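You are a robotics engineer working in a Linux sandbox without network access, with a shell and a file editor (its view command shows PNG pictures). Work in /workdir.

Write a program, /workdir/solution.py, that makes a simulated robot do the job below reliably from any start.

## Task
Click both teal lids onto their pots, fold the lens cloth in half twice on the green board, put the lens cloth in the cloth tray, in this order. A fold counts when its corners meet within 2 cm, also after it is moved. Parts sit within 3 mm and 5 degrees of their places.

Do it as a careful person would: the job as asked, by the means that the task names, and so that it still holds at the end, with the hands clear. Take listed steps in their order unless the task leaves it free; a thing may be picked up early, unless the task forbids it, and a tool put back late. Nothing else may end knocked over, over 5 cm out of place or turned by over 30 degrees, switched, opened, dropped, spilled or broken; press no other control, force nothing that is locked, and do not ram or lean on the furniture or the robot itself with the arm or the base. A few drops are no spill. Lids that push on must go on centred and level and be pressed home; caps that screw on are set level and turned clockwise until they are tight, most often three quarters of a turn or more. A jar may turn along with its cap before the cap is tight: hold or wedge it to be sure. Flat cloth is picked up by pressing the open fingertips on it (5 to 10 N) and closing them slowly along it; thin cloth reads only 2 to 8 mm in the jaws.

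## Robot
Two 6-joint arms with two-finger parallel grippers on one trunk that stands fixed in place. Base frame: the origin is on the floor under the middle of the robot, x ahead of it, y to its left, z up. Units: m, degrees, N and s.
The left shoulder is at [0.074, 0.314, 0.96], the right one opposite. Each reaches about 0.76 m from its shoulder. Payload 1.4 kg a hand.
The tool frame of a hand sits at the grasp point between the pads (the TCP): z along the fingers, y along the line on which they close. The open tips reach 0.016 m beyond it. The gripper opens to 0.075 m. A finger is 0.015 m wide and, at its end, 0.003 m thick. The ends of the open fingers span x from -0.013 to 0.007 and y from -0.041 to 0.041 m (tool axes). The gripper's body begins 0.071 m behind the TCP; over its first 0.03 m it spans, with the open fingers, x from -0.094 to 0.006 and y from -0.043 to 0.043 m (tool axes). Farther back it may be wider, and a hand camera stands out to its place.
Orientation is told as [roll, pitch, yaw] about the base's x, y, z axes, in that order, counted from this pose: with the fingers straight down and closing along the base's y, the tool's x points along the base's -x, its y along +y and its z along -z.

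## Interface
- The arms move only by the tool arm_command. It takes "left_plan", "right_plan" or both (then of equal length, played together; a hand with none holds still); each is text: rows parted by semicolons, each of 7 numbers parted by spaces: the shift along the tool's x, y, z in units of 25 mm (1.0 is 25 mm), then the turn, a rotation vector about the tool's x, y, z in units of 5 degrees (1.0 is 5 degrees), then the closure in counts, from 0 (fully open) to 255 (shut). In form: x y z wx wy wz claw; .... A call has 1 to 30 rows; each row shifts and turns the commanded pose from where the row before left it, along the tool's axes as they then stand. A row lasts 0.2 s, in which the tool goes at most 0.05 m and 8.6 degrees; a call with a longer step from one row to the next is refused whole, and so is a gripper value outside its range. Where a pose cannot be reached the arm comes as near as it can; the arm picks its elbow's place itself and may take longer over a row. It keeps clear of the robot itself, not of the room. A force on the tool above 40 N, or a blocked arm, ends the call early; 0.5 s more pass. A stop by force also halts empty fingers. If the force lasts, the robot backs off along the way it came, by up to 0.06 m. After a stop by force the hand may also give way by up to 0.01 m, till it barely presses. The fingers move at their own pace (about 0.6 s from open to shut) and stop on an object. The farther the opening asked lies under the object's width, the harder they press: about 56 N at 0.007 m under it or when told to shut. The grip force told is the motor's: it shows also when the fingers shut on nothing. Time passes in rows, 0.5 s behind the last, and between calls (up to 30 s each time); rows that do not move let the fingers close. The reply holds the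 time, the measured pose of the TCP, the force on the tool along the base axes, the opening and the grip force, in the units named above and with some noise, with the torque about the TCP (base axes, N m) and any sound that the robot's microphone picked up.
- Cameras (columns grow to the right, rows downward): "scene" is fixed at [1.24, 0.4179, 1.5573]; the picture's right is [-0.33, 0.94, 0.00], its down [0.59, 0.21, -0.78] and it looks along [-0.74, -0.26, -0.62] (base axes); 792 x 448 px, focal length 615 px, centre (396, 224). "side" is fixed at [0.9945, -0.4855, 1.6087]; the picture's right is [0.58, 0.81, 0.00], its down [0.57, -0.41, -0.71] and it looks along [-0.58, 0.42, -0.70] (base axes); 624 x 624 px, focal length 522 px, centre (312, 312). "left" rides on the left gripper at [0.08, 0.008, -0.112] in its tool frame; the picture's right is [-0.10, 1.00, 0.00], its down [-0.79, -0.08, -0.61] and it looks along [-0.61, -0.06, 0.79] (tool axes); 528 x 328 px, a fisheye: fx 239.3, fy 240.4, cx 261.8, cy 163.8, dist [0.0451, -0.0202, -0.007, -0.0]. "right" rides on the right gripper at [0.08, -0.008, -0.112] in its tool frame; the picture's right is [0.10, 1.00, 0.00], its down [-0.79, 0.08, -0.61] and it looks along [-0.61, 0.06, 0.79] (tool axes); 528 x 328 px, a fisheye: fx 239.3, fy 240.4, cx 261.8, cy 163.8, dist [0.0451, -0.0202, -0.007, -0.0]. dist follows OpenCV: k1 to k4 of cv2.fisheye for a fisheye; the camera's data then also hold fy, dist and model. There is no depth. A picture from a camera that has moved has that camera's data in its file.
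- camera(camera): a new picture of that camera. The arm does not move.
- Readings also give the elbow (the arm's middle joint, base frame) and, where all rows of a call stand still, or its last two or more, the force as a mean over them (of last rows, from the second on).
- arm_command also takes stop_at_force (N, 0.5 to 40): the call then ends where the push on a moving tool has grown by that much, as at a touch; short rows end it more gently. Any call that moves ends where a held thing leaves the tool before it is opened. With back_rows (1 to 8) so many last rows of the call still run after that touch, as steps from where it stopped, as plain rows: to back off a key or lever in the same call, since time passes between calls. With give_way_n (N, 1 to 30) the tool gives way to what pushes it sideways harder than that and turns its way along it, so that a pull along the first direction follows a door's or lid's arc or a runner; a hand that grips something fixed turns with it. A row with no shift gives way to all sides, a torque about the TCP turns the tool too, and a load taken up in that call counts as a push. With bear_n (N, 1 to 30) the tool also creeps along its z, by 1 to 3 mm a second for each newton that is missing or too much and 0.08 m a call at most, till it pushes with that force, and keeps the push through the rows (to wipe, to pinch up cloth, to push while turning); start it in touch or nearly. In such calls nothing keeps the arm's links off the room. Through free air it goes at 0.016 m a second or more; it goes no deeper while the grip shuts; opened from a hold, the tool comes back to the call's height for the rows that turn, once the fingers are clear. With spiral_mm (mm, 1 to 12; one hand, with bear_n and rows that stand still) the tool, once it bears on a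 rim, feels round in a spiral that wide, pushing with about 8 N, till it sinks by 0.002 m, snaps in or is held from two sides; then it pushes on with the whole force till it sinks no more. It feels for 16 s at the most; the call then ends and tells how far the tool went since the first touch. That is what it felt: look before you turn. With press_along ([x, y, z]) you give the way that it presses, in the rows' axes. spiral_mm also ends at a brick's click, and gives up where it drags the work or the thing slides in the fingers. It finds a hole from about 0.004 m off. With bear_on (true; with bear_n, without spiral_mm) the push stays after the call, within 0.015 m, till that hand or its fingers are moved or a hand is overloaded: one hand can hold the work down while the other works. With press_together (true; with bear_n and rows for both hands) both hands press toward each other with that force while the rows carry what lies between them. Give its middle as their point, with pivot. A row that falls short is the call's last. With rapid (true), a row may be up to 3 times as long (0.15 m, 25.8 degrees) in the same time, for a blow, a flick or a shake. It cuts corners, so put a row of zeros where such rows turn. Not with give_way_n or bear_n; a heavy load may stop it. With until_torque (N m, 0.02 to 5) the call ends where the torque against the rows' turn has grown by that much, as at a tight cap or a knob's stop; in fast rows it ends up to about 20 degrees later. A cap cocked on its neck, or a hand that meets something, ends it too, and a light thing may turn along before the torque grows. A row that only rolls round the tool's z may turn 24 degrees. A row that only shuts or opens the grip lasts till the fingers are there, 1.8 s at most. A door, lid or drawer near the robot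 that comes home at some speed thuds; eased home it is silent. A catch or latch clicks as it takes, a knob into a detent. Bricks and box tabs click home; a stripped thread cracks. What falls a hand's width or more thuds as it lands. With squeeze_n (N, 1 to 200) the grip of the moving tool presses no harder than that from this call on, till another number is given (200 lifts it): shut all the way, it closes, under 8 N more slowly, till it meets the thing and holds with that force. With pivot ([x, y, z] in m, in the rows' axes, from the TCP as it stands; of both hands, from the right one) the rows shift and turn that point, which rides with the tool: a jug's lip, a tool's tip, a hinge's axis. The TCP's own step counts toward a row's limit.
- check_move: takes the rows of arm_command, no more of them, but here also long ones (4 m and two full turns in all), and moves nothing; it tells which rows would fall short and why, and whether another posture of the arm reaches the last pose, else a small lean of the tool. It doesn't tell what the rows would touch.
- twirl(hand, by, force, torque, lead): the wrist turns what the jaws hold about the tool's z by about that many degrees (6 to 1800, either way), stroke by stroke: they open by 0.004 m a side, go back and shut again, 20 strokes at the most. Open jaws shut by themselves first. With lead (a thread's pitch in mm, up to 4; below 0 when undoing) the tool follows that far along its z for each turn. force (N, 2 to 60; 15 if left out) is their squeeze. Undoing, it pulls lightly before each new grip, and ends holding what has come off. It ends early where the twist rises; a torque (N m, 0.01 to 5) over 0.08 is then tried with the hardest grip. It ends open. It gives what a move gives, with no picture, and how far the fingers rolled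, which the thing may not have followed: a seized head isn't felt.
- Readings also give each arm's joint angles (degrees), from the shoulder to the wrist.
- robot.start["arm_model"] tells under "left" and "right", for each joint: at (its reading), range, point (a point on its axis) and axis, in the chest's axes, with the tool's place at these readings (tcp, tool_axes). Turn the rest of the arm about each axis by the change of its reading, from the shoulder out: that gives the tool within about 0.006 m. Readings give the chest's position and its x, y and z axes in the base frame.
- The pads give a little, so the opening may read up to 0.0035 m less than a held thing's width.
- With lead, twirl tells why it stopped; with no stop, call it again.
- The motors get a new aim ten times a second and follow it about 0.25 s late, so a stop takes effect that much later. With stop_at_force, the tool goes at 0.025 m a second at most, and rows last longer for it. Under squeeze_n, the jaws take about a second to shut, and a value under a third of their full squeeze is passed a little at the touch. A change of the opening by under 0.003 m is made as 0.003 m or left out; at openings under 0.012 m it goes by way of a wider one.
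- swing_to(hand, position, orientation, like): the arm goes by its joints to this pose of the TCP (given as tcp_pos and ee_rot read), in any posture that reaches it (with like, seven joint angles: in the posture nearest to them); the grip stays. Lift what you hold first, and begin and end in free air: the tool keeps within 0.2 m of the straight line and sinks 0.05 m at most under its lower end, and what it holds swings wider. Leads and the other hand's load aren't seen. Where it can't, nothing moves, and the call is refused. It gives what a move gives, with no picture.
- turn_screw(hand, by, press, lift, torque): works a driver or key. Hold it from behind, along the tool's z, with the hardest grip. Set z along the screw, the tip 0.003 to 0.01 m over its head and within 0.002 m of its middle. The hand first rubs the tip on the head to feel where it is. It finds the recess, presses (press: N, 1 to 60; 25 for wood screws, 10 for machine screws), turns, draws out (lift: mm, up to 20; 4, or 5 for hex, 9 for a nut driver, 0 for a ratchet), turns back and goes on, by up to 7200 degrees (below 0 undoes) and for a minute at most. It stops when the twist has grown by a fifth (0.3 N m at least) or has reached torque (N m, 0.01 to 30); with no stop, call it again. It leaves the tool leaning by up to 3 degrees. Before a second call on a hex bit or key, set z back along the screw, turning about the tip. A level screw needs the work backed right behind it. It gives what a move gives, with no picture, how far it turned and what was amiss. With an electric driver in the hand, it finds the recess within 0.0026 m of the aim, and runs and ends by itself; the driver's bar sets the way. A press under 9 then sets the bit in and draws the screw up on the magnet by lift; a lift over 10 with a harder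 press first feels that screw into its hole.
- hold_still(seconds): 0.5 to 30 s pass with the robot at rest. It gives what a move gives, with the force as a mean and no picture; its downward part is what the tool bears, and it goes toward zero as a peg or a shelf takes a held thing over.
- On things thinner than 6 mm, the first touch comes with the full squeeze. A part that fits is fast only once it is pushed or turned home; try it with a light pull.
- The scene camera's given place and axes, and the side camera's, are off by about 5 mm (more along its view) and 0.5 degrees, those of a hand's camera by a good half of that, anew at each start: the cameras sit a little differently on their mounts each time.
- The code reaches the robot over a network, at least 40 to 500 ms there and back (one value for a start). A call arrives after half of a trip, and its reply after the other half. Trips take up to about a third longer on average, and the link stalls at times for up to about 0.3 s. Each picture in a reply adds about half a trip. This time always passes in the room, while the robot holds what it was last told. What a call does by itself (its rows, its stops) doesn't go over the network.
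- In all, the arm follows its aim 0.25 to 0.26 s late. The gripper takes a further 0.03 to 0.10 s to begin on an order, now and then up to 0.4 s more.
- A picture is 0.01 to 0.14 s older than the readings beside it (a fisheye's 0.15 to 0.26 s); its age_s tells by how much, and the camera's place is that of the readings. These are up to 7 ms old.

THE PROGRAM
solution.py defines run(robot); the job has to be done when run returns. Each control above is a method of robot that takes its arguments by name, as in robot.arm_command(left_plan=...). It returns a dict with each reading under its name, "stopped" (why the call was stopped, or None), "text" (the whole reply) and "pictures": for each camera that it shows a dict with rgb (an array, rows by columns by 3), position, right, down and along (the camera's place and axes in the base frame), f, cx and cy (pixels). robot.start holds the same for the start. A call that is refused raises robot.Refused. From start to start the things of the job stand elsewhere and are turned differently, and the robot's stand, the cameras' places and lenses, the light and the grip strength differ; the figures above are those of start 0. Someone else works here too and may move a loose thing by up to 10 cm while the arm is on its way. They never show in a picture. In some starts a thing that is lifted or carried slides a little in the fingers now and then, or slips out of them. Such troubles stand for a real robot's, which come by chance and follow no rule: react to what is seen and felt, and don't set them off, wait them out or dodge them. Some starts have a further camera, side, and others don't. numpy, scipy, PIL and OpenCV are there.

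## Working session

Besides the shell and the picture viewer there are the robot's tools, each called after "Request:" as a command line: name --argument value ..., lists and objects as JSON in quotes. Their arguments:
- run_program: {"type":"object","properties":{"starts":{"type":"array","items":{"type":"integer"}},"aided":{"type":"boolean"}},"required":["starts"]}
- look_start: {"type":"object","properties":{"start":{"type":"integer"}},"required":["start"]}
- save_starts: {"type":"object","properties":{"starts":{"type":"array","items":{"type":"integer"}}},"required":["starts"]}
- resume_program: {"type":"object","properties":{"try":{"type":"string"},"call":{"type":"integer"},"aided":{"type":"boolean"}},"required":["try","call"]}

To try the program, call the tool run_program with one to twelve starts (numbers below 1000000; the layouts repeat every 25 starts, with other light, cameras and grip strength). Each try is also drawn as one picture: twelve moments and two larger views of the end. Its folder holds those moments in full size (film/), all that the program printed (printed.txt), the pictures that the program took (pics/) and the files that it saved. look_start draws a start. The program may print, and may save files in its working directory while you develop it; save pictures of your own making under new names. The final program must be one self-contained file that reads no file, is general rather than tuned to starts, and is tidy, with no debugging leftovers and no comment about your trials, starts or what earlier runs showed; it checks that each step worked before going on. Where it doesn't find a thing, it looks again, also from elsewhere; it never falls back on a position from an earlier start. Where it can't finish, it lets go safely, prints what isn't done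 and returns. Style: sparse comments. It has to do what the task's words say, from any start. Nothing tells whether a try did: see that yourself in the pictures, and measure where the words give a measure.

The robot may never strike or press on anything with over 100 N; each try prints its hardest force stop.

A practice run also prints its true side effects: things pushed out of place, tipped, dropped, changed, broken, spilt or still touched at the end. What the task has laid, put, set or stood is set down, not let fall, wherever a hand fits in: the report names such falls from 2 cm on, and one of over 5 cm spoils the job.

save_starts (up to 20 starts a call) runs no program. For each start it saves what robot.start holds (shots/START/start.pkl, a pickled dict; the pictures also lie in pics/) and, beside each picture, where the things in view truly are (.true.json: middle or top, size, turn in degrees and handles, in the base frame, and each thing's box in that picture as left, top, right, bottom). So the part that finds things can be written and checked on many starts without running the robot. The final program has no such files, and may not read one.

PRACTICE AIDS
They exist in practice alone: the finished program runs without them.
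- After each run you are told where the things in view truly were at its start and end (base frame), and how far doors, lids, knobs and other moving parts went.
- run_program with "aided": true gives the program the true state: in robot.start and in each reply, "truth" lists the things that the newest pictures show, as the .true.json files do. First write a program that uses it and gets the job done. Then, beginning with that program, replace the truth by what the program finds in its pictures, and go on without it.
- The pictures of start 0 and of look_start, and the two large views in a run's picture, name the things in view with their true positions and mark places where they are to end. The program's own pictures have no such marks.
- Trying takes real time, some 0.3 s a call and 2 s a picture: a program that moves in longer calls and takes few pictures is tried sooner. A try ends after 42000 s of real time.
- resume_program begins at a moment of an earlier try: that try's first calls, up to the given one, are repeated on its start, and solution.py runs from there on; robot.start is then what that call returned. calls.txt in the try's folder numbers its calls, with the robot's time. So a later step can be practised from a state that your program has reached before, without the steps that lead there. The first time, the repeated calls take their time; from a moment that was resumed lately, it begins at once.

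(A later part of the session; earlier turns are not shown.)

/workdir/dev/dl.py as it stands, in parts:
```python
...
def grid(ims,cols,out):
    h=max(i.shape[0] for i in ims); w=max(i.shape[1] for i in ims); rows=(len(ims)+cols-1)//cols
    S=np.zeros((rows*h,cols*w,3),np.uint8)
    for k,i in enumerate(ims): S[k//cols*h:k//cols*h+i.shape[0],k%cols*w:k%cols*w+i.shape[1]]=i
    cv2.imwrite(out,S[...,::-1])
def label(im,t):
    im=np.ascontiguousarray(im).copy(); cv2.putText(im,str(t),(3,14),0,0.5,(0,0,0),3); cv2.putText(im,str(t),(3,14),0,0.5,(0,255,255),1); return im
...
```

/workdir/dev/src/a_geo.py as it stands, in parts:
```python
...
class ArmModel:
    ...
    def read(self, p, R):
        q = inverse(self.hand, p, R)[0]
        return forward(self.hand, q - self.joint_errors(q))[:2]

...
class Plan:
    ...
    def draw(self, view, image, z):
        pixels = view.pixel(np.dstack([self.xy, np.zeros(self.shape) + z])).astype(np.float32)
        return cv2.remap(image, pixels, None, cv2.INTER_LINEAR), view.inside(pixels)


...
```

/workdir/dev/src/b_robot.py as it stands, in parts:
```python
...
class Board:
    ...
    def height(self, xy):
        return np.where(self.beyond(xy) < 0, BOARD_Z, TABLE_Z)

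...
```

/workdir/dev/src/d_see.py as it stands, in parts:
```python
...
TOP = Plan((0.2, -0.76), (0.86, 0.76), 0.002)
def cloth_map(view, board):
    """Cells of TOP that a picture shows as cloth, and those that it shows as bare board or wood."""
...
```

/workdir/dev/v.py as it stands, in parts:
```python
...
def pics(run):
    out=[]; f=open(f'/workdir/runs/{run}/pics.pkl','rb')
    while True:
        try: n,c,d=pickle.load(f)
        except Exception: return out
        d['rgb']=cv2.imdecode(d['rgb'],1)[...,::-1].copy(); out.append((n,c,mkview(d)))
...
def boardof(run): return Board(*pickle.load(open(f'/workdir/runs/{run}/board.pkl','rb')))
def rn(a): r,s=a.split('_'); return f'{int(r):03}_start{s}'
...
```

```bash
cd /workdir/dev; cat st.py v.py | head -120; python3 st.py - 85; python3 st.py 'triangle|flat' 85 | cut -c1-230 | head -70
```

```text
import sys,glob,re
for a in sys.argv[2:]:
  for f in sorted(glob.glob(f'/workdir/runs/{int(a):03}_start*/notes.txt'),key=lambda f:int(f.split('start')[1].split('/')[0].split('_')[0])):
    s=f.split('start')[1].split('/')[0]; L=open(f).read().splitlines()
    if sys.argv[1]=='-':
        out=[]
        for l in L:
            m=re.match(r'\[(\d+)\] t(\d+) +(\w+)(.*)',l)
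            if not m: continue
            n,t,k,r=m.groups()
            if k=='lids': out.append(f'lids@{t}'+('' if len(re.findall(r'79[67]\], 0',r))==2 else '!!'))
            elif k=='calibrated' and 'False' in r: out.append('CAL!!')
            elif k=='SLIP': out.append(f'X[{n}]'+r.split('[[')[0].strip().replace('the cloth ','')[:22]+'|')
            elif k=='pinch': out.append('p' if float(r.split()[-1])>.0005 else 'm')
            elif k in('trail','triangle','flat','fetch'): out.append({'trail':'T','triangle':'^','flat':'F','fetch':'fetch'}[k])
            elif k=='half': p=re.search(r'pairs (\[.*?\]) (\[.*?\])',r); out.append('H%d'%max(sum(x*x for x in eval(q))**.5 for q in p.groups())+f'[{n}]')
            elif k in('quarter','tray'): out.append(k[0].upper()*(1+(k=='tray'))+re.search(r'GAP (\d+)',r)[1]+f'[{n}]'+'|'*(k=='tray'))
        print(f'{s:>4}',re.sub(r'(?<=[pmT^F]) (?=[pmT^F]\b|[T^] )','',' '.join(out)),'t',L[-1].split()[1] if L else '')
    else:
        for l in L:
            if re.search(sys.argv[1],l): print(f'{int(a)}_{s}',l[:230])
import os; os.environ.setdefault('MODS','a_geo b_robot c_lids d_see f_cloth')
exec(open('/workdir/dev/dl.py').read())
def pics(run):
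    out=[]; f=open(f'/workdir/runs/{run}/pics.pkl','rb')
    while True:
        try: n,c,d=pickle.load(f)
        except Exception: return out
        d['rgb']=cv2.imdecode(d['rgb'],1)[...,::-1].copy(); out.append((n,c,mkview(d)))
def logs(run): return {d['n']:d for d in map(json.loads,open(f'/workdir/runs/{run}/log.jsonl'))}
def boardof(run): return Board(*pickle.load(open(f'/workdir/runs/{run}/board.pkl','rb')))
def rn(a): r,s=a.split('_'); return f'{int(r):03}_start{s}'
if __name__=='__main__':
    # v.py mode cols size RUN_START:n,n,a-b ...   mode: raw | top (cloth map from above) | crop
    mode,cols,S=sys.argv[1],int(sys.argv[2]),int(sys.argv[3]); ims=[]
    for a in sys.argv[4:]:
        run,ns=a.split(':'); run=rn(run); L=logs(run); B=boardof(run); P=pics(run); want=[]
        for t in ns.split(','):
            if '-' in t: lo,hi=map(int,t.split('-')); want+=[p for p in P if lo<=p[0]<=hi]
            else: want.append([p for p in P if p[0]<=int(t)][-1])
        for n,c,v in want:
            T=[t for t in L[n]['truth'] if t['name']=='lens cloth']; W=float(os.environ.get('W',.5))
            if mode=='raw': im=cv2.resize(v.rgb,None,fx=S/v.width,fy=S/v.width,interpolation=cv2.INTER_AREA)
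            elif mode=='top':
                m=T[0]['centre'][:2] if T else B.centre; im,px=topimg(v,m,W/2,z=.762,cell=W/S)
                try:
                    Sh=Shape([cloth_map(v,B)]); cv2.polylines(im,[px(Sh.rim)],True,(0,0,255),1)
                    for t in Sh.tips(): cv2.circle(im,tuple(px(t.place).tolist()),2,(255,255,255),-1)
                except Trouble: pass
                for j,p in enumerate(T[0]['own_corners'] if T else []): w=tuple(px(p).tolist()); cv2.circle(im,w,3,(255,0,0),1); cv2.putText(im,str(j),w,0,.45,(255,0,0),1)
            else:
                cc=np.array(T[0]['centre'])+vec(0,0,.01); u=v.pixel(cc); k=S/(W*v.focal[0]/norm(cc-v.p))
                if c in HANDS: u=v.pixel(v.tool[0]+v.tool[1]@TIP); k=S/float(os.environ.get("PX",400))
                o=vec(S/2,S*.42); im=cv2.warpAffine(v.rgb,np.c_[k*np.eye(2),o-k*u],(S,int(S*.8)),flags=cv2.INTER_CUBIC)
                for j,p in enumerate(T[0]['own_corners']): w=tuple(np.round((v.pixel(p)-u)*k+o).astype(int).tolist()); cv2.circle(im,w,3,(255,0,0),1); cv2.putText(im,str(j),w,0,.45,(255,0,0),1)
            ims.append(label(im,f'{run[1:].replace("start","")} {n} {c}'))
    grid(ims,min(cols,len(ims)),'/workdir/dev/s1.png')
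   0 lids@72 pTpTp^pFFFF X[136]did not spread flat| mpTpT X[189]hangs bunched| pTpTpT X[250]hangs bunched| t t473
   2 lids@68 X[56]is out of reach| X[66]is out of reach| X[76]is out of reach| X[86]is out of reach| X[96]is out of reach| X[106]is out of reach| X[116]is out of reach| X[126]is out of reach| X[136]is out of reach| X[146]is out of reach| X[156]is out of reach| X[166]is out of reach| t t219
   3 lids@105 pTpTpTmmpTp^pFFFF X[211]did not spread flat| pTpTp^pFFFF X[300]did not spread flat| t t590
   4 lids@66 pTmmm X[113]would not be pinched u| pTpTT X[162]is not where it was| pTmmpTpTTmmpT X[295]is not where it was| t t517
   7 lids@70 pTmmm X[114]would not be pinched u| mpTpTmpTmmpTp^pFFFF X[278]did not spread flat| t t492
  10 lids@85 mpTpTp^mpFFFFmmpp H40[201] X[255]only one layer was cau| pTpTpT X[315]hangs bunched| t t522
  12 lids@75 pTmmpTpTp^pFFFF X[179]did not spread flat| pTpTp^pFFFF X[266]did not spread flat| t t505
  15 lids@104 pTmmm X[126]would not be pinched u| mpTpT X[180]is not where it was| mpTmpTp^pFFFF X[294]did not spread flat| t t530
  17 lids@83 pTmmpTpTTT X[141]is not where it was| pTpT X[188]is not where it was| pTpTpTpTTp^pFFFF X[316]did not spread flat| t t672
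  20 lids@82 pTpTp^mpFFFF X[160]did not spread flat| pTpTp^pFFFF X[245]did not spread flat| t t416
  21  t t441
  24 lids@86 p t t108
85_0 [108] t175 triangle tip[38, 51] a93 runs[216, 104] c0:1 dist235 [[38, 50], [-206, -65], [-75, -21], [-150, 184]] open 0.4 top 37 l:w0.002
85_0 [123] t207 flat area 0.58 across 228 tip[-20, 133] a94 runs[98, 232] c2:36 tip[64, -79] a92 runs[92, 270] c1:2 [[-164, -114], [61, -79], [-11, 99], [-162, 134]] open 0.54 top 34 l:w0.002 r:w0.002
85_0 [127] t218 flat area 0.68 across 290 tip[-17, 180] a73 runs[82, 34] c2:19 tip[79, -94] a90 runs[260, 274] c1:3 [[-159, -121], [76, -94], [-6, 165], [-153, 134]] open 0.63 top 33 l:w0.002 r:w0.002
85_0 [131] t228 flat area 0.66 across 281 tip[-9, 180] a75 runs[92, 20] c2:20 tip[77, -88] a90 runs[256, 276] c1:3 [[-159, -119], [74, -88], [-1, 161], [-153, 138]] open 0.63 top 34 l:w0.002 r:w0.002
85_0 [135] t234 flat area 0.71 across 279 tip[-12, 177] a89 runs[94, 30] c2:19 tip[77, -87] a91 runs[258, 304] c1:3 [[-175, -153], [74, -88], [-1, 161], [-169, 116]] open 0.67 top 29
85_0 [136] t234 SLIP the cloth did not spread flat [[-175, -153], [74, -88], [-1, 161], [-169, 116]] open 0.67 top 29
85_3 [184] t346 triangle tip[42, 47] a85 runs[234, 224] c2:1 dist233 [[-10, -49], [-94, -168], [41, 47], [-161, 182]] open 0.49 top 29 l:w0.002
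85_3 [198] t374 flat area 0.48 across 203 tip[-11, 102] a107 runs[52, 114] c0:90 tip[58, -90] a102 runs[136, 48] c1:4 [[-37, 16], [54, -88], [-162, -111], [-162, 126]] open 0.47 top 39 l:w0.002 r:w0.0017
85_3 [202] t385 flat area 0.53 across 203 tip[26, 102] a121 runs[208, 108] c0:99 tip[63, -98] a93 runs[168, 296] c1:7 [[-20, 14], [59, -92], [-159, -114], [-161, 127]] open 0.52 top 26 l:w0.002 r:w0.0017
85_3 [206] t396 flat area 0.53 across 200 tip[18, 107] a119 runs[178, 160] c0:82 tip[65, -87] a103 runs[178, 40] c1:4 [[-48, 57], [60, -87], [-157, -116], [-161, 127]] open 0.51 top 25 l:w0.002 r:w0.0017
85_3 [210] t404 flat area 0.6 across 201 tip[18, 106] a125 runs[210, 156] c0:82 tip[64, -90] a97 runs[180, 292] c1:6 [[-48, 57], [59, -87], [-230, -108], [-185, 147]] open 0.59 top 24
85_3 [211] t404 SLIP the cloth did not spread flat [[-48, 57], [59, -87], [-230, -108], [-185, 147]] open 0.59 top 24
85_3 [273] t533 triangle tip[28, 11] a107 runs[236, 38] c1:6 dist241 [[-167, 170], [28, 5], [-120, -180], [-16, -52]] open 0.5 top 42 l:w0.0016
85_3 [287] t561 flat area 0.44 across 112 tip[26, -39] a97 runs[36, 32] c2:109 tip[41, -149] a113 runs[58, 200] c2:12 [[-171, 137], [-157, -141], [52, -144], [-48, 52]] open 0.45 top 29 l:w0.0016 r:w0.002
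85_3 [291] t572 flat area 0.45 across 220 tip[-74, 43] a133 runs[30, 26] c3:20 tip[43, -144] a115 runs[36, 202] c2:13 [[-163, 137], [-153, -148], [55, -138], [-55, 38]] open 0.45 top 26 l:w0.0016 r:w0.002
85_3 [295] t583 flat area 0.45 across 91 tip[45, -56] a145 runs[64, 68] c2:87 tip[45, -148] a114 runs[34, 202] c2:13 [[-165, 138], [-153, -149], [57, -142], [-44, 34]] open 0.46 top 26 l:w0.0016 r:w0.002
85_3 [299] t590 flat area 0.51 across 95 tip[42, -53] a141 runs[66, 70] c2:91 tip[45, -147] a112 runs[66, 252] c2:12 [[-196, 140], [-165, -147], [56, -142], [-45, 36]] open 0.5 top 26
85_3 [300] t590 SLIP the cloth did not spread flat [[-196, 140], [-165, -147], [56, -142], [-45, 36]] open 0.5 top 26
85_7 [250] t438 triangle tip[37, 35] a84 runs[130, 74] c2:3 dist237 [[5, -32], [-174, 189], [34, 34], [-114, -140]] open 0.46 top 28 l:w0.0017
85_7 [265] t464 flat area 0.67 across 310 tip[-18, 189] a99 runs[190, 34] c0:4 tip[59, -111] a104 runs[272, 242] c3:1 [[-15, 192], [-170, 147], [-166, -119], [60, -112]] open 0.7 top 26 l:w0.002 r:w0.002
85_7 [269] t474 flat area 0.66 across 310 tip[-21, 193] a102 runs[186, 42] c0:5 tip[55, -108] a109 runs[296, 42] c3:2 [[-17, 194], [-160, 139], [-166, -126], [56, -107]] open 0.68 top 32 l:w0.002 r:w0.002
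85_7 [273] t484 flat area 0.63 across 298 tip[-27, 180] a114 runs[44, 30] c0:15 tip[61, -106] a106 runs[260, 44] c3:1 [[-12, 177], [-162, 139], [-158, -130], [62, -106]] open 0.66 top 26 l:w0.002 r:w0.002
85_7 [277] t492 flat area 0.73 across 296 tip[-35, 179] a131 runs[146, 26] c0:20 tip[56, -102] a105 runs[272, 48] c3:1 [[-16, 178], [-223, 138], [-159, -123], [57, -102]] open 0.72 top 21
85_7 [278] t492 SLIP the cloth did not spread flat [[-16, 178], [-223, 138], [-159, -123], [57, -102]] open 0.72 top 21
85_10 [131] t207 triangle tip[68, 82] a97 runs[220, 196] c0:5 dist243 [[66, 78], [-53, -139], [-17, -27], [-183, 166]] open 0.55 top 27 l:w0.0021
85_10 [157] t252 flat area 0.7 across 327 tip[49, 184] a76 runs[34, 212] c2:9 tip[63, -143] a93 runs[328, 198] c1:2 [[-159, -115], [61, -141], [53, 176], [-180, 134]] open 0.74 top 30 l:w0.0021 r:w0.0021
85_10 [161] t262 flat area 0.72 across 329 tip[55, 196] a95 runs[104, 150] c2:10 tip[74, -132] a92 runs[316, 210] c1:2 [[-158, -114], [73, -131], [57, 186], [-174, 136]] open 0.73 top 29 l:w0.0021 r:w0.0018
85_10 [165] t272 flat area 0.69 across 305 tip[67, 173] a88 runs[208, 310] c2:5 tip[75, -132] a94 runs[314, 210] c1:3 [[-157, -114], [73, -131], [64, 170], [-168, 136]] open 0.71 top 29 l:w0.0021 r:w0.0018
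85_10 [169] t278 flat area 0.78 across 310 tip[66, 178] a81 runs[248, 316] c2:8 tip[75, -132] a94 runs[316, 266] c1:3 [[-164, -134], [73, -131], [64, 171], [-144, 142]] open 0.75 top 29
85_12 [151] t266 triangle tip[33, 62] a98 runs[180, 114] c2:1 dist217 [[8, -69], [-141, 190], [34, 63], [-93, -157]] open 0.49 top 33 l:w0.002
85_12 [166] t300 flat area 0.72 across 293 tip[107, 96] a91 runs[234, 302] c0:2 tip[30, -187] a126 runs[300, 52] c3:32 [[106, 95], [-167, 136], [-166, -123], [11, -162]] open 0.77 top 23 l:w0.002 r:w0.002
85_12 [170] t310 flat area 0.73 across 325 tip[98, 123] a92 runs[230, 300] c0:1 tip[7, -190] a132 runs[36, 42] c3:46 [[97, 122], [-167, 137], [-157, -131], [32, -151]] open 0.77 top 21 l:w0.002 r:w0.002
85_12 [174] t321 flat area 0.75 across 304 tip[103, 115] a88 runs[212, 308] c0:2 tip[42, -183] a137 runs[60, 44] c3:26 [[102, 114], [-161, 134], [-156, -141], [35, -158]] open 0.77 top 21 l:w0.002 r:w0.002
85_12 [178] t328 flat area 0.85 across 304 tip[103, 115] a89 runs[208, 312] c0:2 tip[41, -182] a142 runs[312, 44] c3:24 [[102, 114], [-157, 132], [-222, -122], [33, -159]] open 0.85 top 24
85_12 [179] t328 SLIP the cloth did not spread flat [[102, 114], [-157, 132], [-222, -122], [33, -159]] open 0.85 top 24
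85_12 [239] t450 triangle tip[45, 49] a91 runs[184, 130] c2:0 dist236 [[3, -80], [-143, 178], [46, 49], [-102, -187]] open 0.51 top 27 l:w0.0016
85_12 [253] t478 flat area 0.54 across 231 tip[32, 104] a121 runs[148, 194] c0:55 tip[67, -124] a107 runs[182, 46] c3:3 [[-21, 91], [-150, 129], [-165, -116], [64, -125]] open 0.64 top 27 l:w0.0016 r:w0.002
85_12 [257] t488 flat area 0.57 across 236 tip[42, 103] a113 runs[166, 228] c0:62 tip[73, -132] a103 runs[224, 66] c3:2 [[21, 45], [-148, 130], [-159, -124], [71, -130]] open 0.66 top 25 l:w0.0016 r:w0.002
85_12 [261] t499 flat area 0.58 across 244 tip[53, 105] a94 runs[170, 238] c0:62 tip[74, -138] a104 runs[240, 46] c3:2 [[22, 51], [-139, 129], [-157, -126], [73, -137]] open 0.66 top 24 l:w0.0016 r:w0.002
85_12 [265] t505 flat area 0.72 across 245 tip[51, 106] a96 runs[302, 236] c0:62 tip[67, -138] a101 runs[200, 50] c3:3 [[22, 51], [-232, 144], [-228, -122], [66, -135]] open 0.76 top 18
85_12 [266] t505 SLIP the cloth did not spread flat [[22, 51], [-232, 144], [-228, -122], [66, -135]] open 0.76 top 18
85_15 [266] t477 triangle tip[59, 35] a86 runs[268, 200] c0:4 dist250 [[56, 34], [-155, 179], [-2, -59], [-82, -157]] open 0.49 top 28 l:w0.0024
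85_15 [281] t503 flat area 0.47 across 227 tip[-1, 85] a143 runs[88, 26] c2:25 tip[74, -129] a88 runs[124, 242] c3:4 [[-161, -120], [-145, 113], [14, 105], [71, -126]] open 0.52 top 37 l:w0.0023 r:w0.0019
85_15 [285] t513 flat area 0.48 across 210 tip[13, 77] a115 runs[156, 30] c2:17 tip[76, -124] a90 runs[142, 256] c3:3 [[-158, -125], [-142, 122], [22, 91], [74, -122]] open 0.52 top 27 l:w0.0022 r:w0.0019
85_15 [289] t523 flat area 0.43 across 143 tip[50, 26] a117 runs[42, 150] c2:69 tip[75, -115] a90 runs[148, 260] c3:3 [[-157, -133], [-127, 115], [1, 74], [73, -113]] open 0.49 top 32 l:w0.0024 r:w0.0019
85_15 [293] t530 flat area 0.52 across 143 tip[50, 26] a116 runs[42, 148] c2:68 tip[75, -115] a89 runs[148, 248] c3:3 [[-160, -152], [-144, 81], [1, 74], [73, -113]] open 0.52 top 28
85_15 [294] t530 SLIP the cloth did not spread flat [[-160, -152], [-144, 81], [1, 74], [73, -113]] open 0.52 top 28
85_17 [289] t616 triangle tip[20, 11] a150 runs[42, 30] c1:21 dist230 [[-158, 182], [33, -5], [-111, -188], [-85, -38]] open 0.46 top 33 l:w0.0022
85_17 [303] t644 flat area 0.55 across 268 tip[1, 115] a114 runs[136, 112] c3:18 tip[55, -148] a80 runs[44, 62] c2:5 [[-170, 125], [-164, -148], [54, -143], [7, 98]] open 0.55 top 31 l:w0.002 r:w0.0018
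85_17 [307] t654 flat area 0.55 across 271 tip[-23, 129] a116 runs[138, 112] c3:15 tip[57, -130] a94 runs[46, 60] c2:5 [[-169, 126], [-164, -153], [61, -127], [-15, 116]] open 0.55 top 33 l:w0.002 r:w0.0018
85_17 [311] t664 flat area 0.56 across 268 tip[-10, 122] a114 runs[152, 108] c3:18 tip[63, -136] a87 runs[104, 56] c2:5 [[-173, 127], [-166, -155], [65, -131], [-4, 105]] open 0.56 top 31 l:w0.002 r:w0.0018
85_17 [315] t672 flat area 0.65 across 259 tip[-5, 112] a121 runs[118, 108] c3:11 tip[52, -141] a74 runs[140, 86] c2:7 [[-217, 106], [-168, -175], [47, -136], [-2, 101]] open 0.64 top 36
85_17 [316] t672 SLIP the cloth did not spread flat [[-217, 106], [-168, -175], [47, -136], [-2, 101]] open 0.64 top 36
85_20 [119] t184 triangle tip[62, 80] a95 runs[298, 184] c2:6 dist239 [[-39, -89], [-66, -163], [62, 75], [-164, 153]] open 0.54 top 34 l:w0.002
85_20 [147] t235 flat area 0.49 across 183 tip[25, 45] a118 runs[252, 180] c0:104 tip[52, -136] a91 runs[150, 248] c1:3 [[-29, -43], [51, -133], [-159, -114], [-169, 118]] open 0.49 top 32 l:w0.002 r:w0.0018
85_20 [151] t245 flat area 0.49 across 176 tip[-2, 67] a129 runs[188, 172] c0:117 tip[53, -100] a93 runs[172, 236] c1:2 [[-72, -27], [52, -98], [-157, -121], [-169, 123]] open 0.48 top 26 l:w0.002 r:w0.0018
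85_20 [155] t255 flat area 0.51 across 191 tip[-9, 83] a132 runs[114, 182] c0:115 tip[59, -96] a95 runs[172, 240] c1:2 [[-79, -9], [58, -94], [-150, -125], [-164, 123]] open 0.5 top 27 l:w0.002 r:w0.002
85_20 [159] t261 flat area 0.6 across 189 tip[-7, 81] a132 runs[106, 174] c0:115 tip[57, -96] a95 runs[162, 242] c1:2 [[-79, -9], [57, -94], [-162, -153], [-229, 102]] open 0.55 top 23
85_20 [160] t261 SLIP the cloth did not spread flat [[-79, -9], [57, -94], [-162, -153], [-229, 102]] open 0.55 top 23
85_20 [217] t365 triangle tip[-40, -30] a121 runs[242, 46] c1:4 dist220 [[-84, -125], [-42, -33], [-165, 175], [-83, -29]] open 0.28 top 33 l:w0.0022
85_20 [232] t389 flat area 0.6 across 322 tip[-13, 145] a71 runs[42, 140] c3:20 tip[39, -173] a86 runs[248, 176] c0:7 [[35, -168], [-178, -101], [-169, 124], [-4, 127]] open 0.61 top 34 l:w0.0022 r:w0.0018
85_20 [236] t399 flat area 0.62 across 324 tip[-12, 142] a79 runs[36, 184] c3:13 tip[37, -179] a87 runs[242, 172] c0:6 [[34, -175], [-180, -102], [-167, 125], [-6, 130]] open 0.62 top 33 l:w0.0022 r:w0.0018
85_20 [240] t409 flat area 0.6 across 319 tip[-41, 134] a85 runs[36, 106] c3:28 tip[41, -174] a91 runs[238, 224] c0:5 [[38, -170], [-175, -101], [-165, 126], [-29, 109]] open 0.59 top 34 l:w0.0022 r:w0.0018
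85_20 [244] t416 flat area 0.68 across 317 tip[-39, 132] a84 runs[34, 104] c3:26 tip[41, -174] a92 runs[238, 224] c0:5 [[37, -171], [-178, -123], [-159, 101], [-28, 109]] open 0.63 top 28
85_20 [245] t416 SLIP the cloth did not spread flat [[37, -171], [-178, -123], [-159, 101], [-28, 109]] open 0.63 top 28
```

```bash
cd /workdir/dev; python3 st.py 'hung|trail|triangle|pinch' 85 | grep -E '^85_(20|3) ' | cut -c1-170 | head -44
```

```text
85_3 [86] t131    pinch r yaw -112 tilt 0.0 shift [0, 1] off [1, 1, 4] w 0.002
85_3 [90] t146 trail tip[-28, 64] a113 runs[130, 38] c1:34 dist373 [[-59, -82], [5, 58], [-47, -133], [-50, -322]] open 0.46 top 41 r:w0.0018
85_3 [104] t176    pinch r yaw -16 tilt 0.0 shift [13, -3] off [-3, -3, 6] w 0.0017
85_3 [108] t192 trail tip[1, 10] a84 runs[34, 52] c3:9 dist317 [[-33, -201], [-70, -314], [-82, -125], [9, 6]] open 0.35 top 36 r:w0.0017
85_3 [122] t218    pinch r yaw 138 tilt 0.0 shift [-2, 2] off [-2, -6, 5] w 0.0018
85_3 [126] t235 trail tip[0, 39] a84 runs[212, 160] c1:2 dist347 [[-76, -66], [1, 37], [-72, -181], [-58, -267]] open 0.51 top 32 r:w0.0017
85_3 [140] t259    pinch r yaw 110 tilt 0.0 shift [2, 6] off [1, 0, 5] w 0.0
85_3 [153] t283    pinch r yaw 110 tilt 0.0 shift [3, 4] off [1, 1, 6] w 0.0
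85_3 [163] t298    pinch r yaw 110 tilt 0.0 shift [2, 4] off [-2, -2, 6] w 0.002
85_3 [167] t313 trail tip[-82, 114] a80 runs[106, 94] c3:9 dist329 [[-55, -76], [-42, -153], [-89, 48], [-74, 112]] open 0.32 top 49 r:w0.002
85_3 [177] t330    pinch l yaw -44 tilt 0.0 shift [6, 3] off [-2, -3, 6] w 0.0021
85_3 [179] t335 hung span 317 314 [-0.  1.  0.] [[217, -33], [185, -181], [182, 38], [169, 171]] open 0.21 top 308 r:w0.002 l:w0.002
85_3 [184] t346 triangle tip[42, 47] a85 runs[234, 224] c2:1 dist233 [[-10, -49], [-94, -168], [41, 47], [-161, 182]] open 0.49 top 29 l:w0.002
85_3 [194] t363    pinch r yaw 59 tilt 5.0 shift [0, 3] off [3, 2, 6] w 0.0018
85_3 [196] t370 hung span 243 230 [ 0. -1.  0.] [[147, 9], [151, -88], [172, -112], [165, 127]] open 0.14 top 344 l:w0.002 r:w0.0017
85_3 [200] t381 hung span 253 231 [ 0. -1.  1.] [[148, 23], [155, -85], [173, -113], [167, 127]] open 0.11 top 332 l:w0.002 r:w0.0017
85_3 [204] t392 hung span 257 231 [ 0. -2.  0.] [[154, 27], [153, -90], [171, -113], [167, 127]] open 0.12 top 330 l:w0.002 r:w0.0017
85_3 [232] t437    pinch r yaw 102 tilt 10.0 shift [-2, 15] off [-2, 0, 7] w 0.0023
85_3 [236] t452 trail tip[-71, 12] a90 runs[104, 44] c2:3 dist321 [[-112, -258], [-136, -148], [-68, 11], [-30, -27]] open 0.33 top 39 r:w0.0023
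85_3 [252] t485    pinch r yaw 139 tilt 0.0 shift [3, 1] off [0, 0, 5] w 0.002
85_3 [256] t501 trail tip[22, 103] a89 runs[62, 60] c0:3 dist325 [[20, 101], [-61, -25], [-41, -188], [-50, -67]] open 0.34 top 62 r:w0.002
85_3 [266] t518    pinch l yaw 1 tilt 12.5 shift [9, -4] off [1, -2, 5] w 0.0016
85_3 [268] t523 hung span 316 317 [ 0. -0.  0.] [[171, 161], [167, -8], [201, -176], [164, -50]] open 0.15 top 280 r:w0.0018 l:w0.0016
85_3 [273] t533 triangle tip[28, 11] a107 runs[236, 38] c1:6 dist241 [[-167, 170], [28, 5], [-120, -180], [-16, -52]] open 0.5 top 42 l:w0.0016
85_3 [283] t550    pinch r yaw 68 tilt 0.0 shift [6, -1] off [2, -2, 6] w 0.002
85_3 [285] t556 hung span 261 252 [ 1. -0.  1.] [[179, 123], [179, -137], [130, -134], [175, 29]] open 0.15 top 342 l:w0.0016 r:w0.002
85_3 [289] t567 hung span 284 259 [ 0. -2. -0.] [[176, 128], [179, -141], [157, -117], [179, 65]] open 0.12 top 338 l:w0.0016 r:w0.002
85_3 [293] t578 hung span 285 260 [-0. -2.  0.] [[176, 128], [179, -143], [160, -123], [190, 67]] open 0.12 top 334 l:w0.0016 r:w0.002
85_20 [80] t104    pinch r yaw -113 tilt 0.0 shift [2, -2] off [6, 1, 5] w 0.0008
85_20 [84] t118 trail tip[-90, 99] a77 runs[100, 72] c1:15 dist407 [[-47, -98], [-89, 83], [33, -100], [-50, -304]] open 0.39 top 57 r:w0.0006
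85_20 [97] t138    pinch r yaw -22 tilt 0.0 shift [1, -18] off [3, 4, 6] w 0.0018
85_20 [101] t152 trail tip[7, 75] a66 runs[28, 166] c3:7 dist304 [[60, -168], [-85, -253], [-65, -10], [13, 70]] open 0.39 top 47 r:w0.0018
85_20 [112] t167    pinch l yaw 3 tilt 20.0 shift [16, -4] off [0, -4, 9] w 0.002
85_20 [114] t172 hung span 298 298 [-1.  0. -1.] [[201, -119], [155, -177], [153, -20], [159, 152]] open 0.23 top 282 r:w0.0018 l:w0.002
85_20 [119] t184 triangle tip[62, 80] a95 runs[298, 184] c2:6 dist239 [[-39, -89], [-66, -163], [62, 75], [-164, 153]] open 0.54 top 34 l:w0.002
85_20 [129] t203    pinch r yaw 72 tilt 32.5 shift [0, 8] off [1, 1, 6] w 0.0
85_20 [142] t224    pinch r yaw 72 tilt 32.5 shift [-8, 3] off [-1, 1, 6] w 0.0018
85_20 [145] t231 hung span 240 234 [-0. -0.  0.] [[138, -56], [141, -158], [172, -117], [154, 118]] open 0.14 top 333 l:w0.002 r:w0.0018
85_20 [149] t241 hung span 267 247 [-4. -1. -2.] [[150, -36], [129, -129], [175, -122], [152, 123]] open 0.15 top 330 l:w0.002 r:w0.0018
85_20 [153] t251 hung span 283 249 [-2. -2. -1.] [[141, -32], [125, -121], [171, -122], [152, 125]] open 0.14 top 323 l:w0.002 r:w0.0018
85_20 [179] t292    pinch r yaw -3 tilt 0.0 shift [6, 2] off [-6, 8, 7] w 0.003
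85_20 [183] t304 trail tip[16, 26] a86 runs[38, 100] c0:18 dist337 [[-1, 22], [38, -131], [-35, -290], [-141, -142]] open 0.33 top 49 r:w0.0028
85_20 [196] t324    pinch r yaw 20 tilt 7.5 shift [-2, -4] off [4, 1, 6] w 0.0018
85_20 [200] t336 trail tip[-30, 120] a35 runs[166, 32] c2:26 dist341 [[4, -179], [-163, -80], [-14, 99], [-108, -39]] open 0.28 top 54 r:w0.0016
```

```bash
cd /workdir/dev; W=.5 python3 v.py crop 4 400 85_3:167,179,184,196 85_20:101,114,119,145 85_12:151,163 85_7:250,262
```

```text
(no output)
```

View /workdir/dev/s1.png

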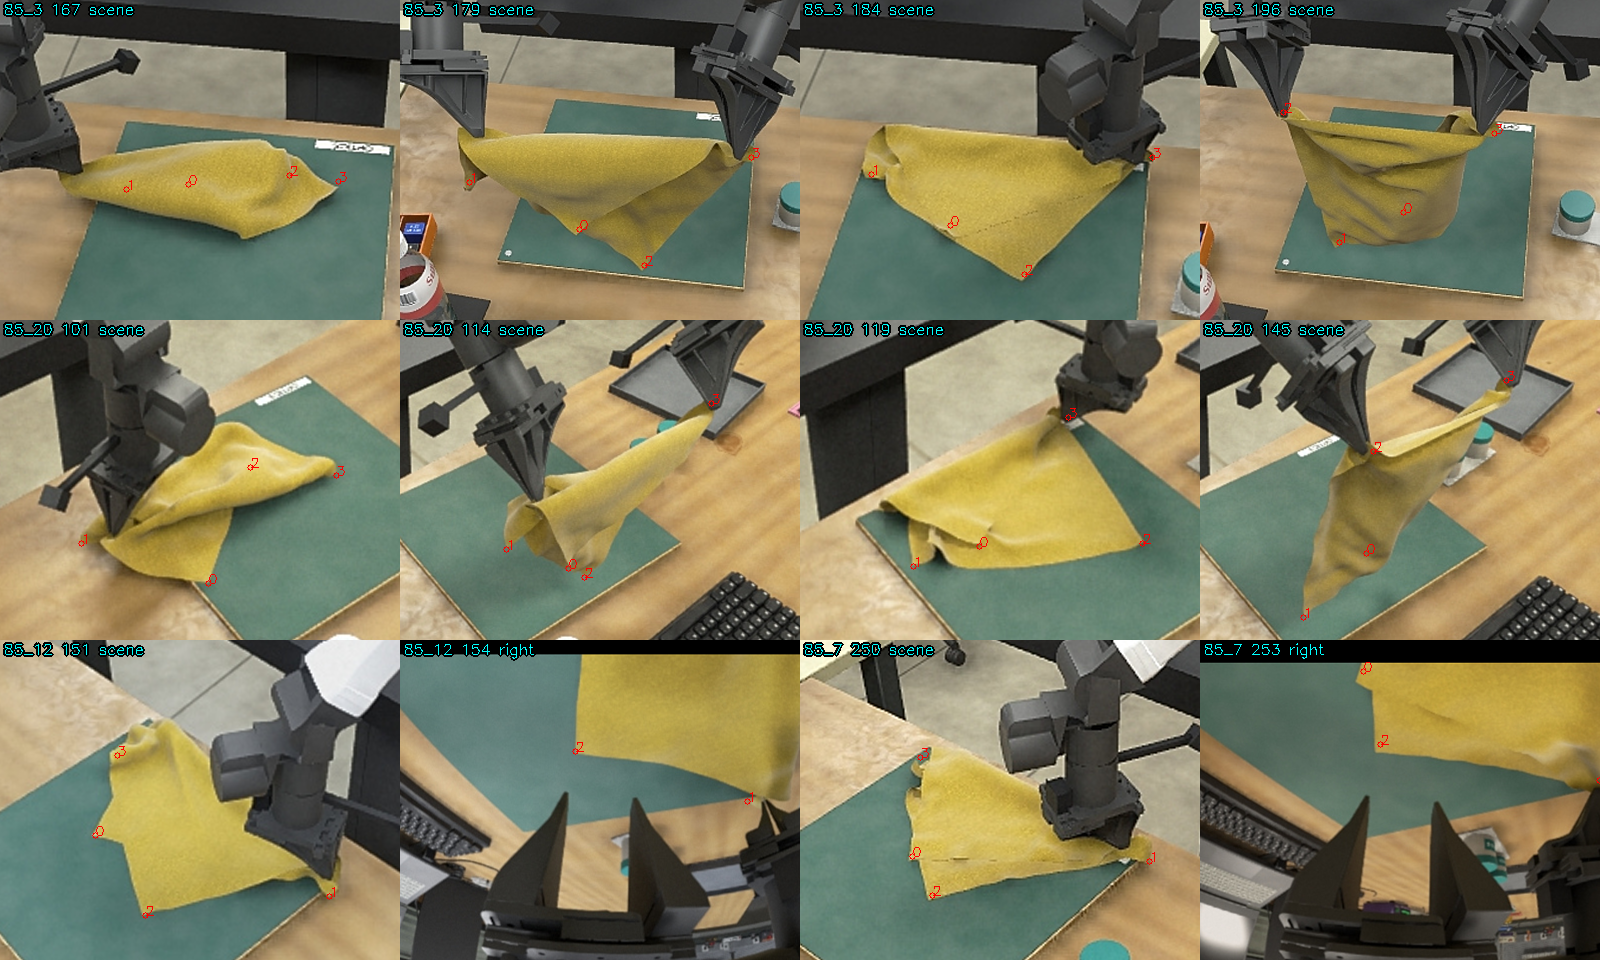

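```bash
cd /workdir/dev; python3 st.py 'first|SLIP|pinch' 85 | grep -E '^85_(2|24) ' | cut -c1-170 | sed -n '1,4p;25,30p'; tail -3 ../runs/085_start24/notes.txt; python3 - <<'E'
import os
exec(open('/workdir/dev/v.py').read().split("if __name__")[0])
print([(n,c) for n,c,v in pics('085_start24')][-6:],[(n,c) for n,c,v in pics('085_start2') if 45<n<60])
E
```

```text
85_2 [55] t74 first tip[207, 73] a1 runs[162, 194] c0:415 [[18, -296], [-4, -400], [-24, -406], [-205, -320]] open 0.29 top 50
85_2 [56] t74 SLIP the cloth is out of reach [[18, -296], [-4, -400], [-24, -406], [-205, -320]] open 0.29 top 50
85_2 [65] t88 first tip[207, 73] a3 runs[162, 196] c0:415 [[18, -296], [-4, -400], [-24, -406], [-205, -320]] open 0.29 top 50
85_2 [66] t88 SLIP the cloth is out of reach [[18, -296], [-4, -400], [-24, -406], [-205, -320]] open 0.29 top 50
85_24 [70] t91 first tip[-141, -236] a90 runs[70, 68] c3:5 [[58, -306], [5, -390], [-50, -374], [-136, -235]] open 0.3 top 52
85_24 [80] t108    pinch r yaw -140 tilt 0.0 shift [-2, 2] off [6, -3, 4] w 0.0014
[65] t86 lids [([537, 70, 797], 0), ([600, 119, 797], 0)]
[70] t91 first tip[-141, -236] a90 runs[70, 68] c3:5 [[58, -306], [5, -390], [-50, -374], [-136, -235]] open 0.3 top 52
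[80] t108    pinch r yaw -140 tilt 0.0 shift [-2, 2] off [6, -3, 4] w 0.0014
[(65, 'scene'), (66, 'scene'), (67, 'scene'), (70, 'right'), (73, 'right'), (84, 'scene')] [(50, 'scene'), (51, 'scene'), (52, 'scene'), (55, 'right'), (56, 'scene')]
```

```bash
cd /workdir/dev; cat > t34.py <<'E'
import os
exec(open('/workdir/dev/v.py').read().split("if __name__")[0])
ims=[]
for a in sys.argv[1:]:
    run,n=a.split(':'); run=rn(run); B=boardof(run); v=[p for p in pics(run) if p[0]<=int(n)][-1][2]
    c,b=cloth_map(v,B); im,seen=TOP.draw(v,v.rgb,B.height(TOP.xy)); m=np.zeros_like(im); m[c]=(255,255,0); m[b]=(0,90,0)
    f=lambda i:np.ascontiguousarray(i.transpose(1,0,2)[::-1,::-1])
    ims+=[label(f(im),a),f(m)]
grid(ims,2,'/workdir/dev/s1.png')
E
python3 t34.py 85_2:52 85_24:84
```

```text
(no output)
```

View /workdir/dev/s1.png

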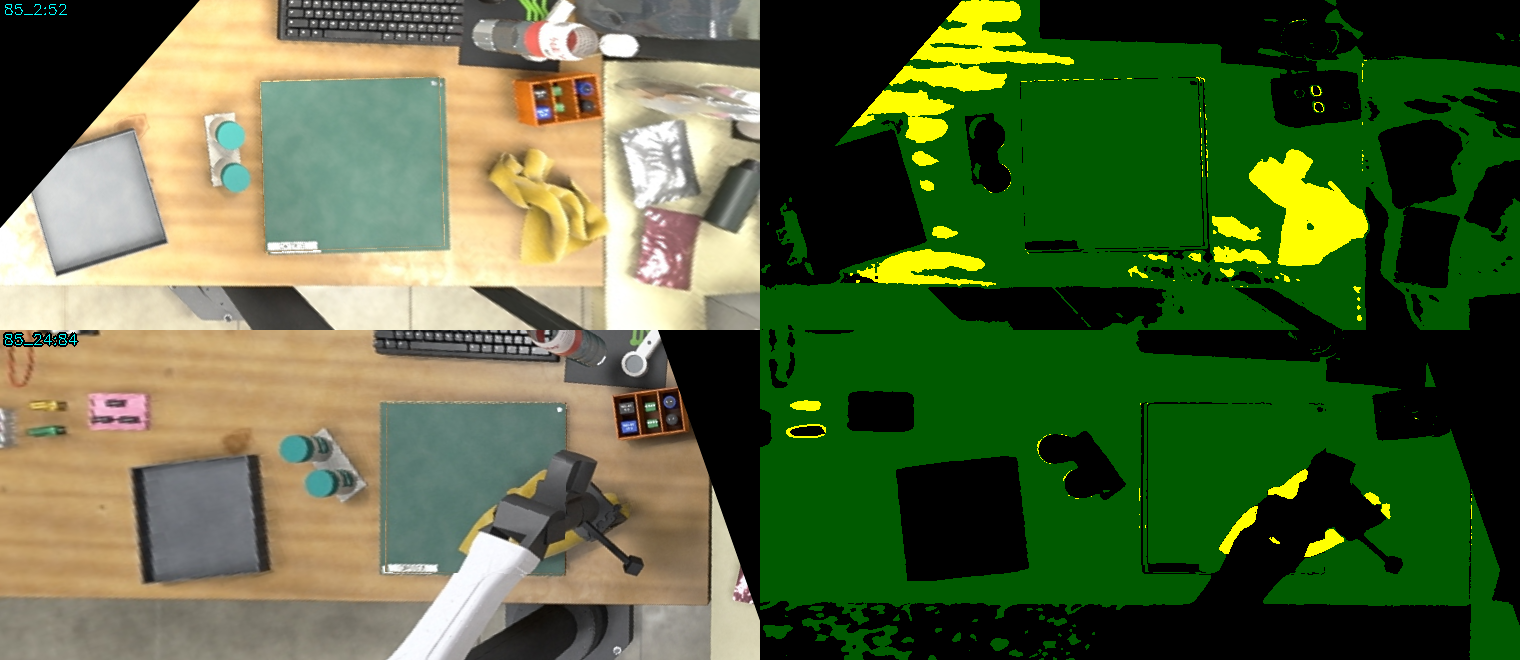

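```bash
cd /workdir/dev; for r in 82 85; do for d in ../runs/0${r}_start*; do grep -m1 ' trail ' $d/notes.txt | sed "s/^/${d##*runs\/} /" | cut -d'[' -f1-4 | cut -c1-110; done; done
```

```text
082_start0 [73] t108 trail tip[7, 35] a80 runs[72, 62] c1:6 dist376 
082_start10 [101] t145 trail tip[-78, 71] a89 runs[148, 168] c1:4 dist406 
082_start12 [100] t159 trail tip[-93, 52] a103 runs[160, 114] c1:4 dist392 
082_start15 [92] t137 trail tip[-5, 12] a64 runs[94, 34] c1:14 dist346 
082_start17 [78] t128 trail tip[-149, 106] a109 runs[32, 194] c1:3 dist395 
082_start20 [108] t152 trail tip[-32, 49] a77 runs[58, 30] c1:2 dist386 
082_start3 [102] t170 trail tip[-25, 9] a95 runs[56, 42] c1:7 dist348 
082_start4 [83] t116 trail tip[0, 40] a51 runs[34, 236] c1:6 dist384 
082_start7 [95] t141 trail tip[-88, -362] a63 runs[28, 198] c3:42 dist58 
085_start0 [74] t110 trail tip[-18, 38] a92 runs[86, 98] c1:3 dist371 
085_start10 [94] t134 trail tip[-104, 16] a90 runs[100, 130] c1:2 dist354 
085_start12 [73] t120 trail tip[-60, 54] a89 runs[72, 64] c1:4 dist362 
085_start15 [91] t141 trail tip[-38, 50] a104 runs[146, 52] c1:7 dist358 
085_start17 [72] t121 trail tip[-17, 58] a64 runs[122, 32] c1:2 dist367 
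085_start20 [84] t118 trail tip[-90, 99] a77 runs[100, 72] c1:15 dist407 
085_start3 [90] t146 trail tip[-28, 64] a113 runs[130, 38] c1:34 dist373 
085_start4 [74] t103 trail tip[-21, 69] a102 runs[146, 54] c1:23 dist375 
085_start7 [73] t108 trail tip[-83, 69] a101 runs[88, 112] c1:2 dist376 
```

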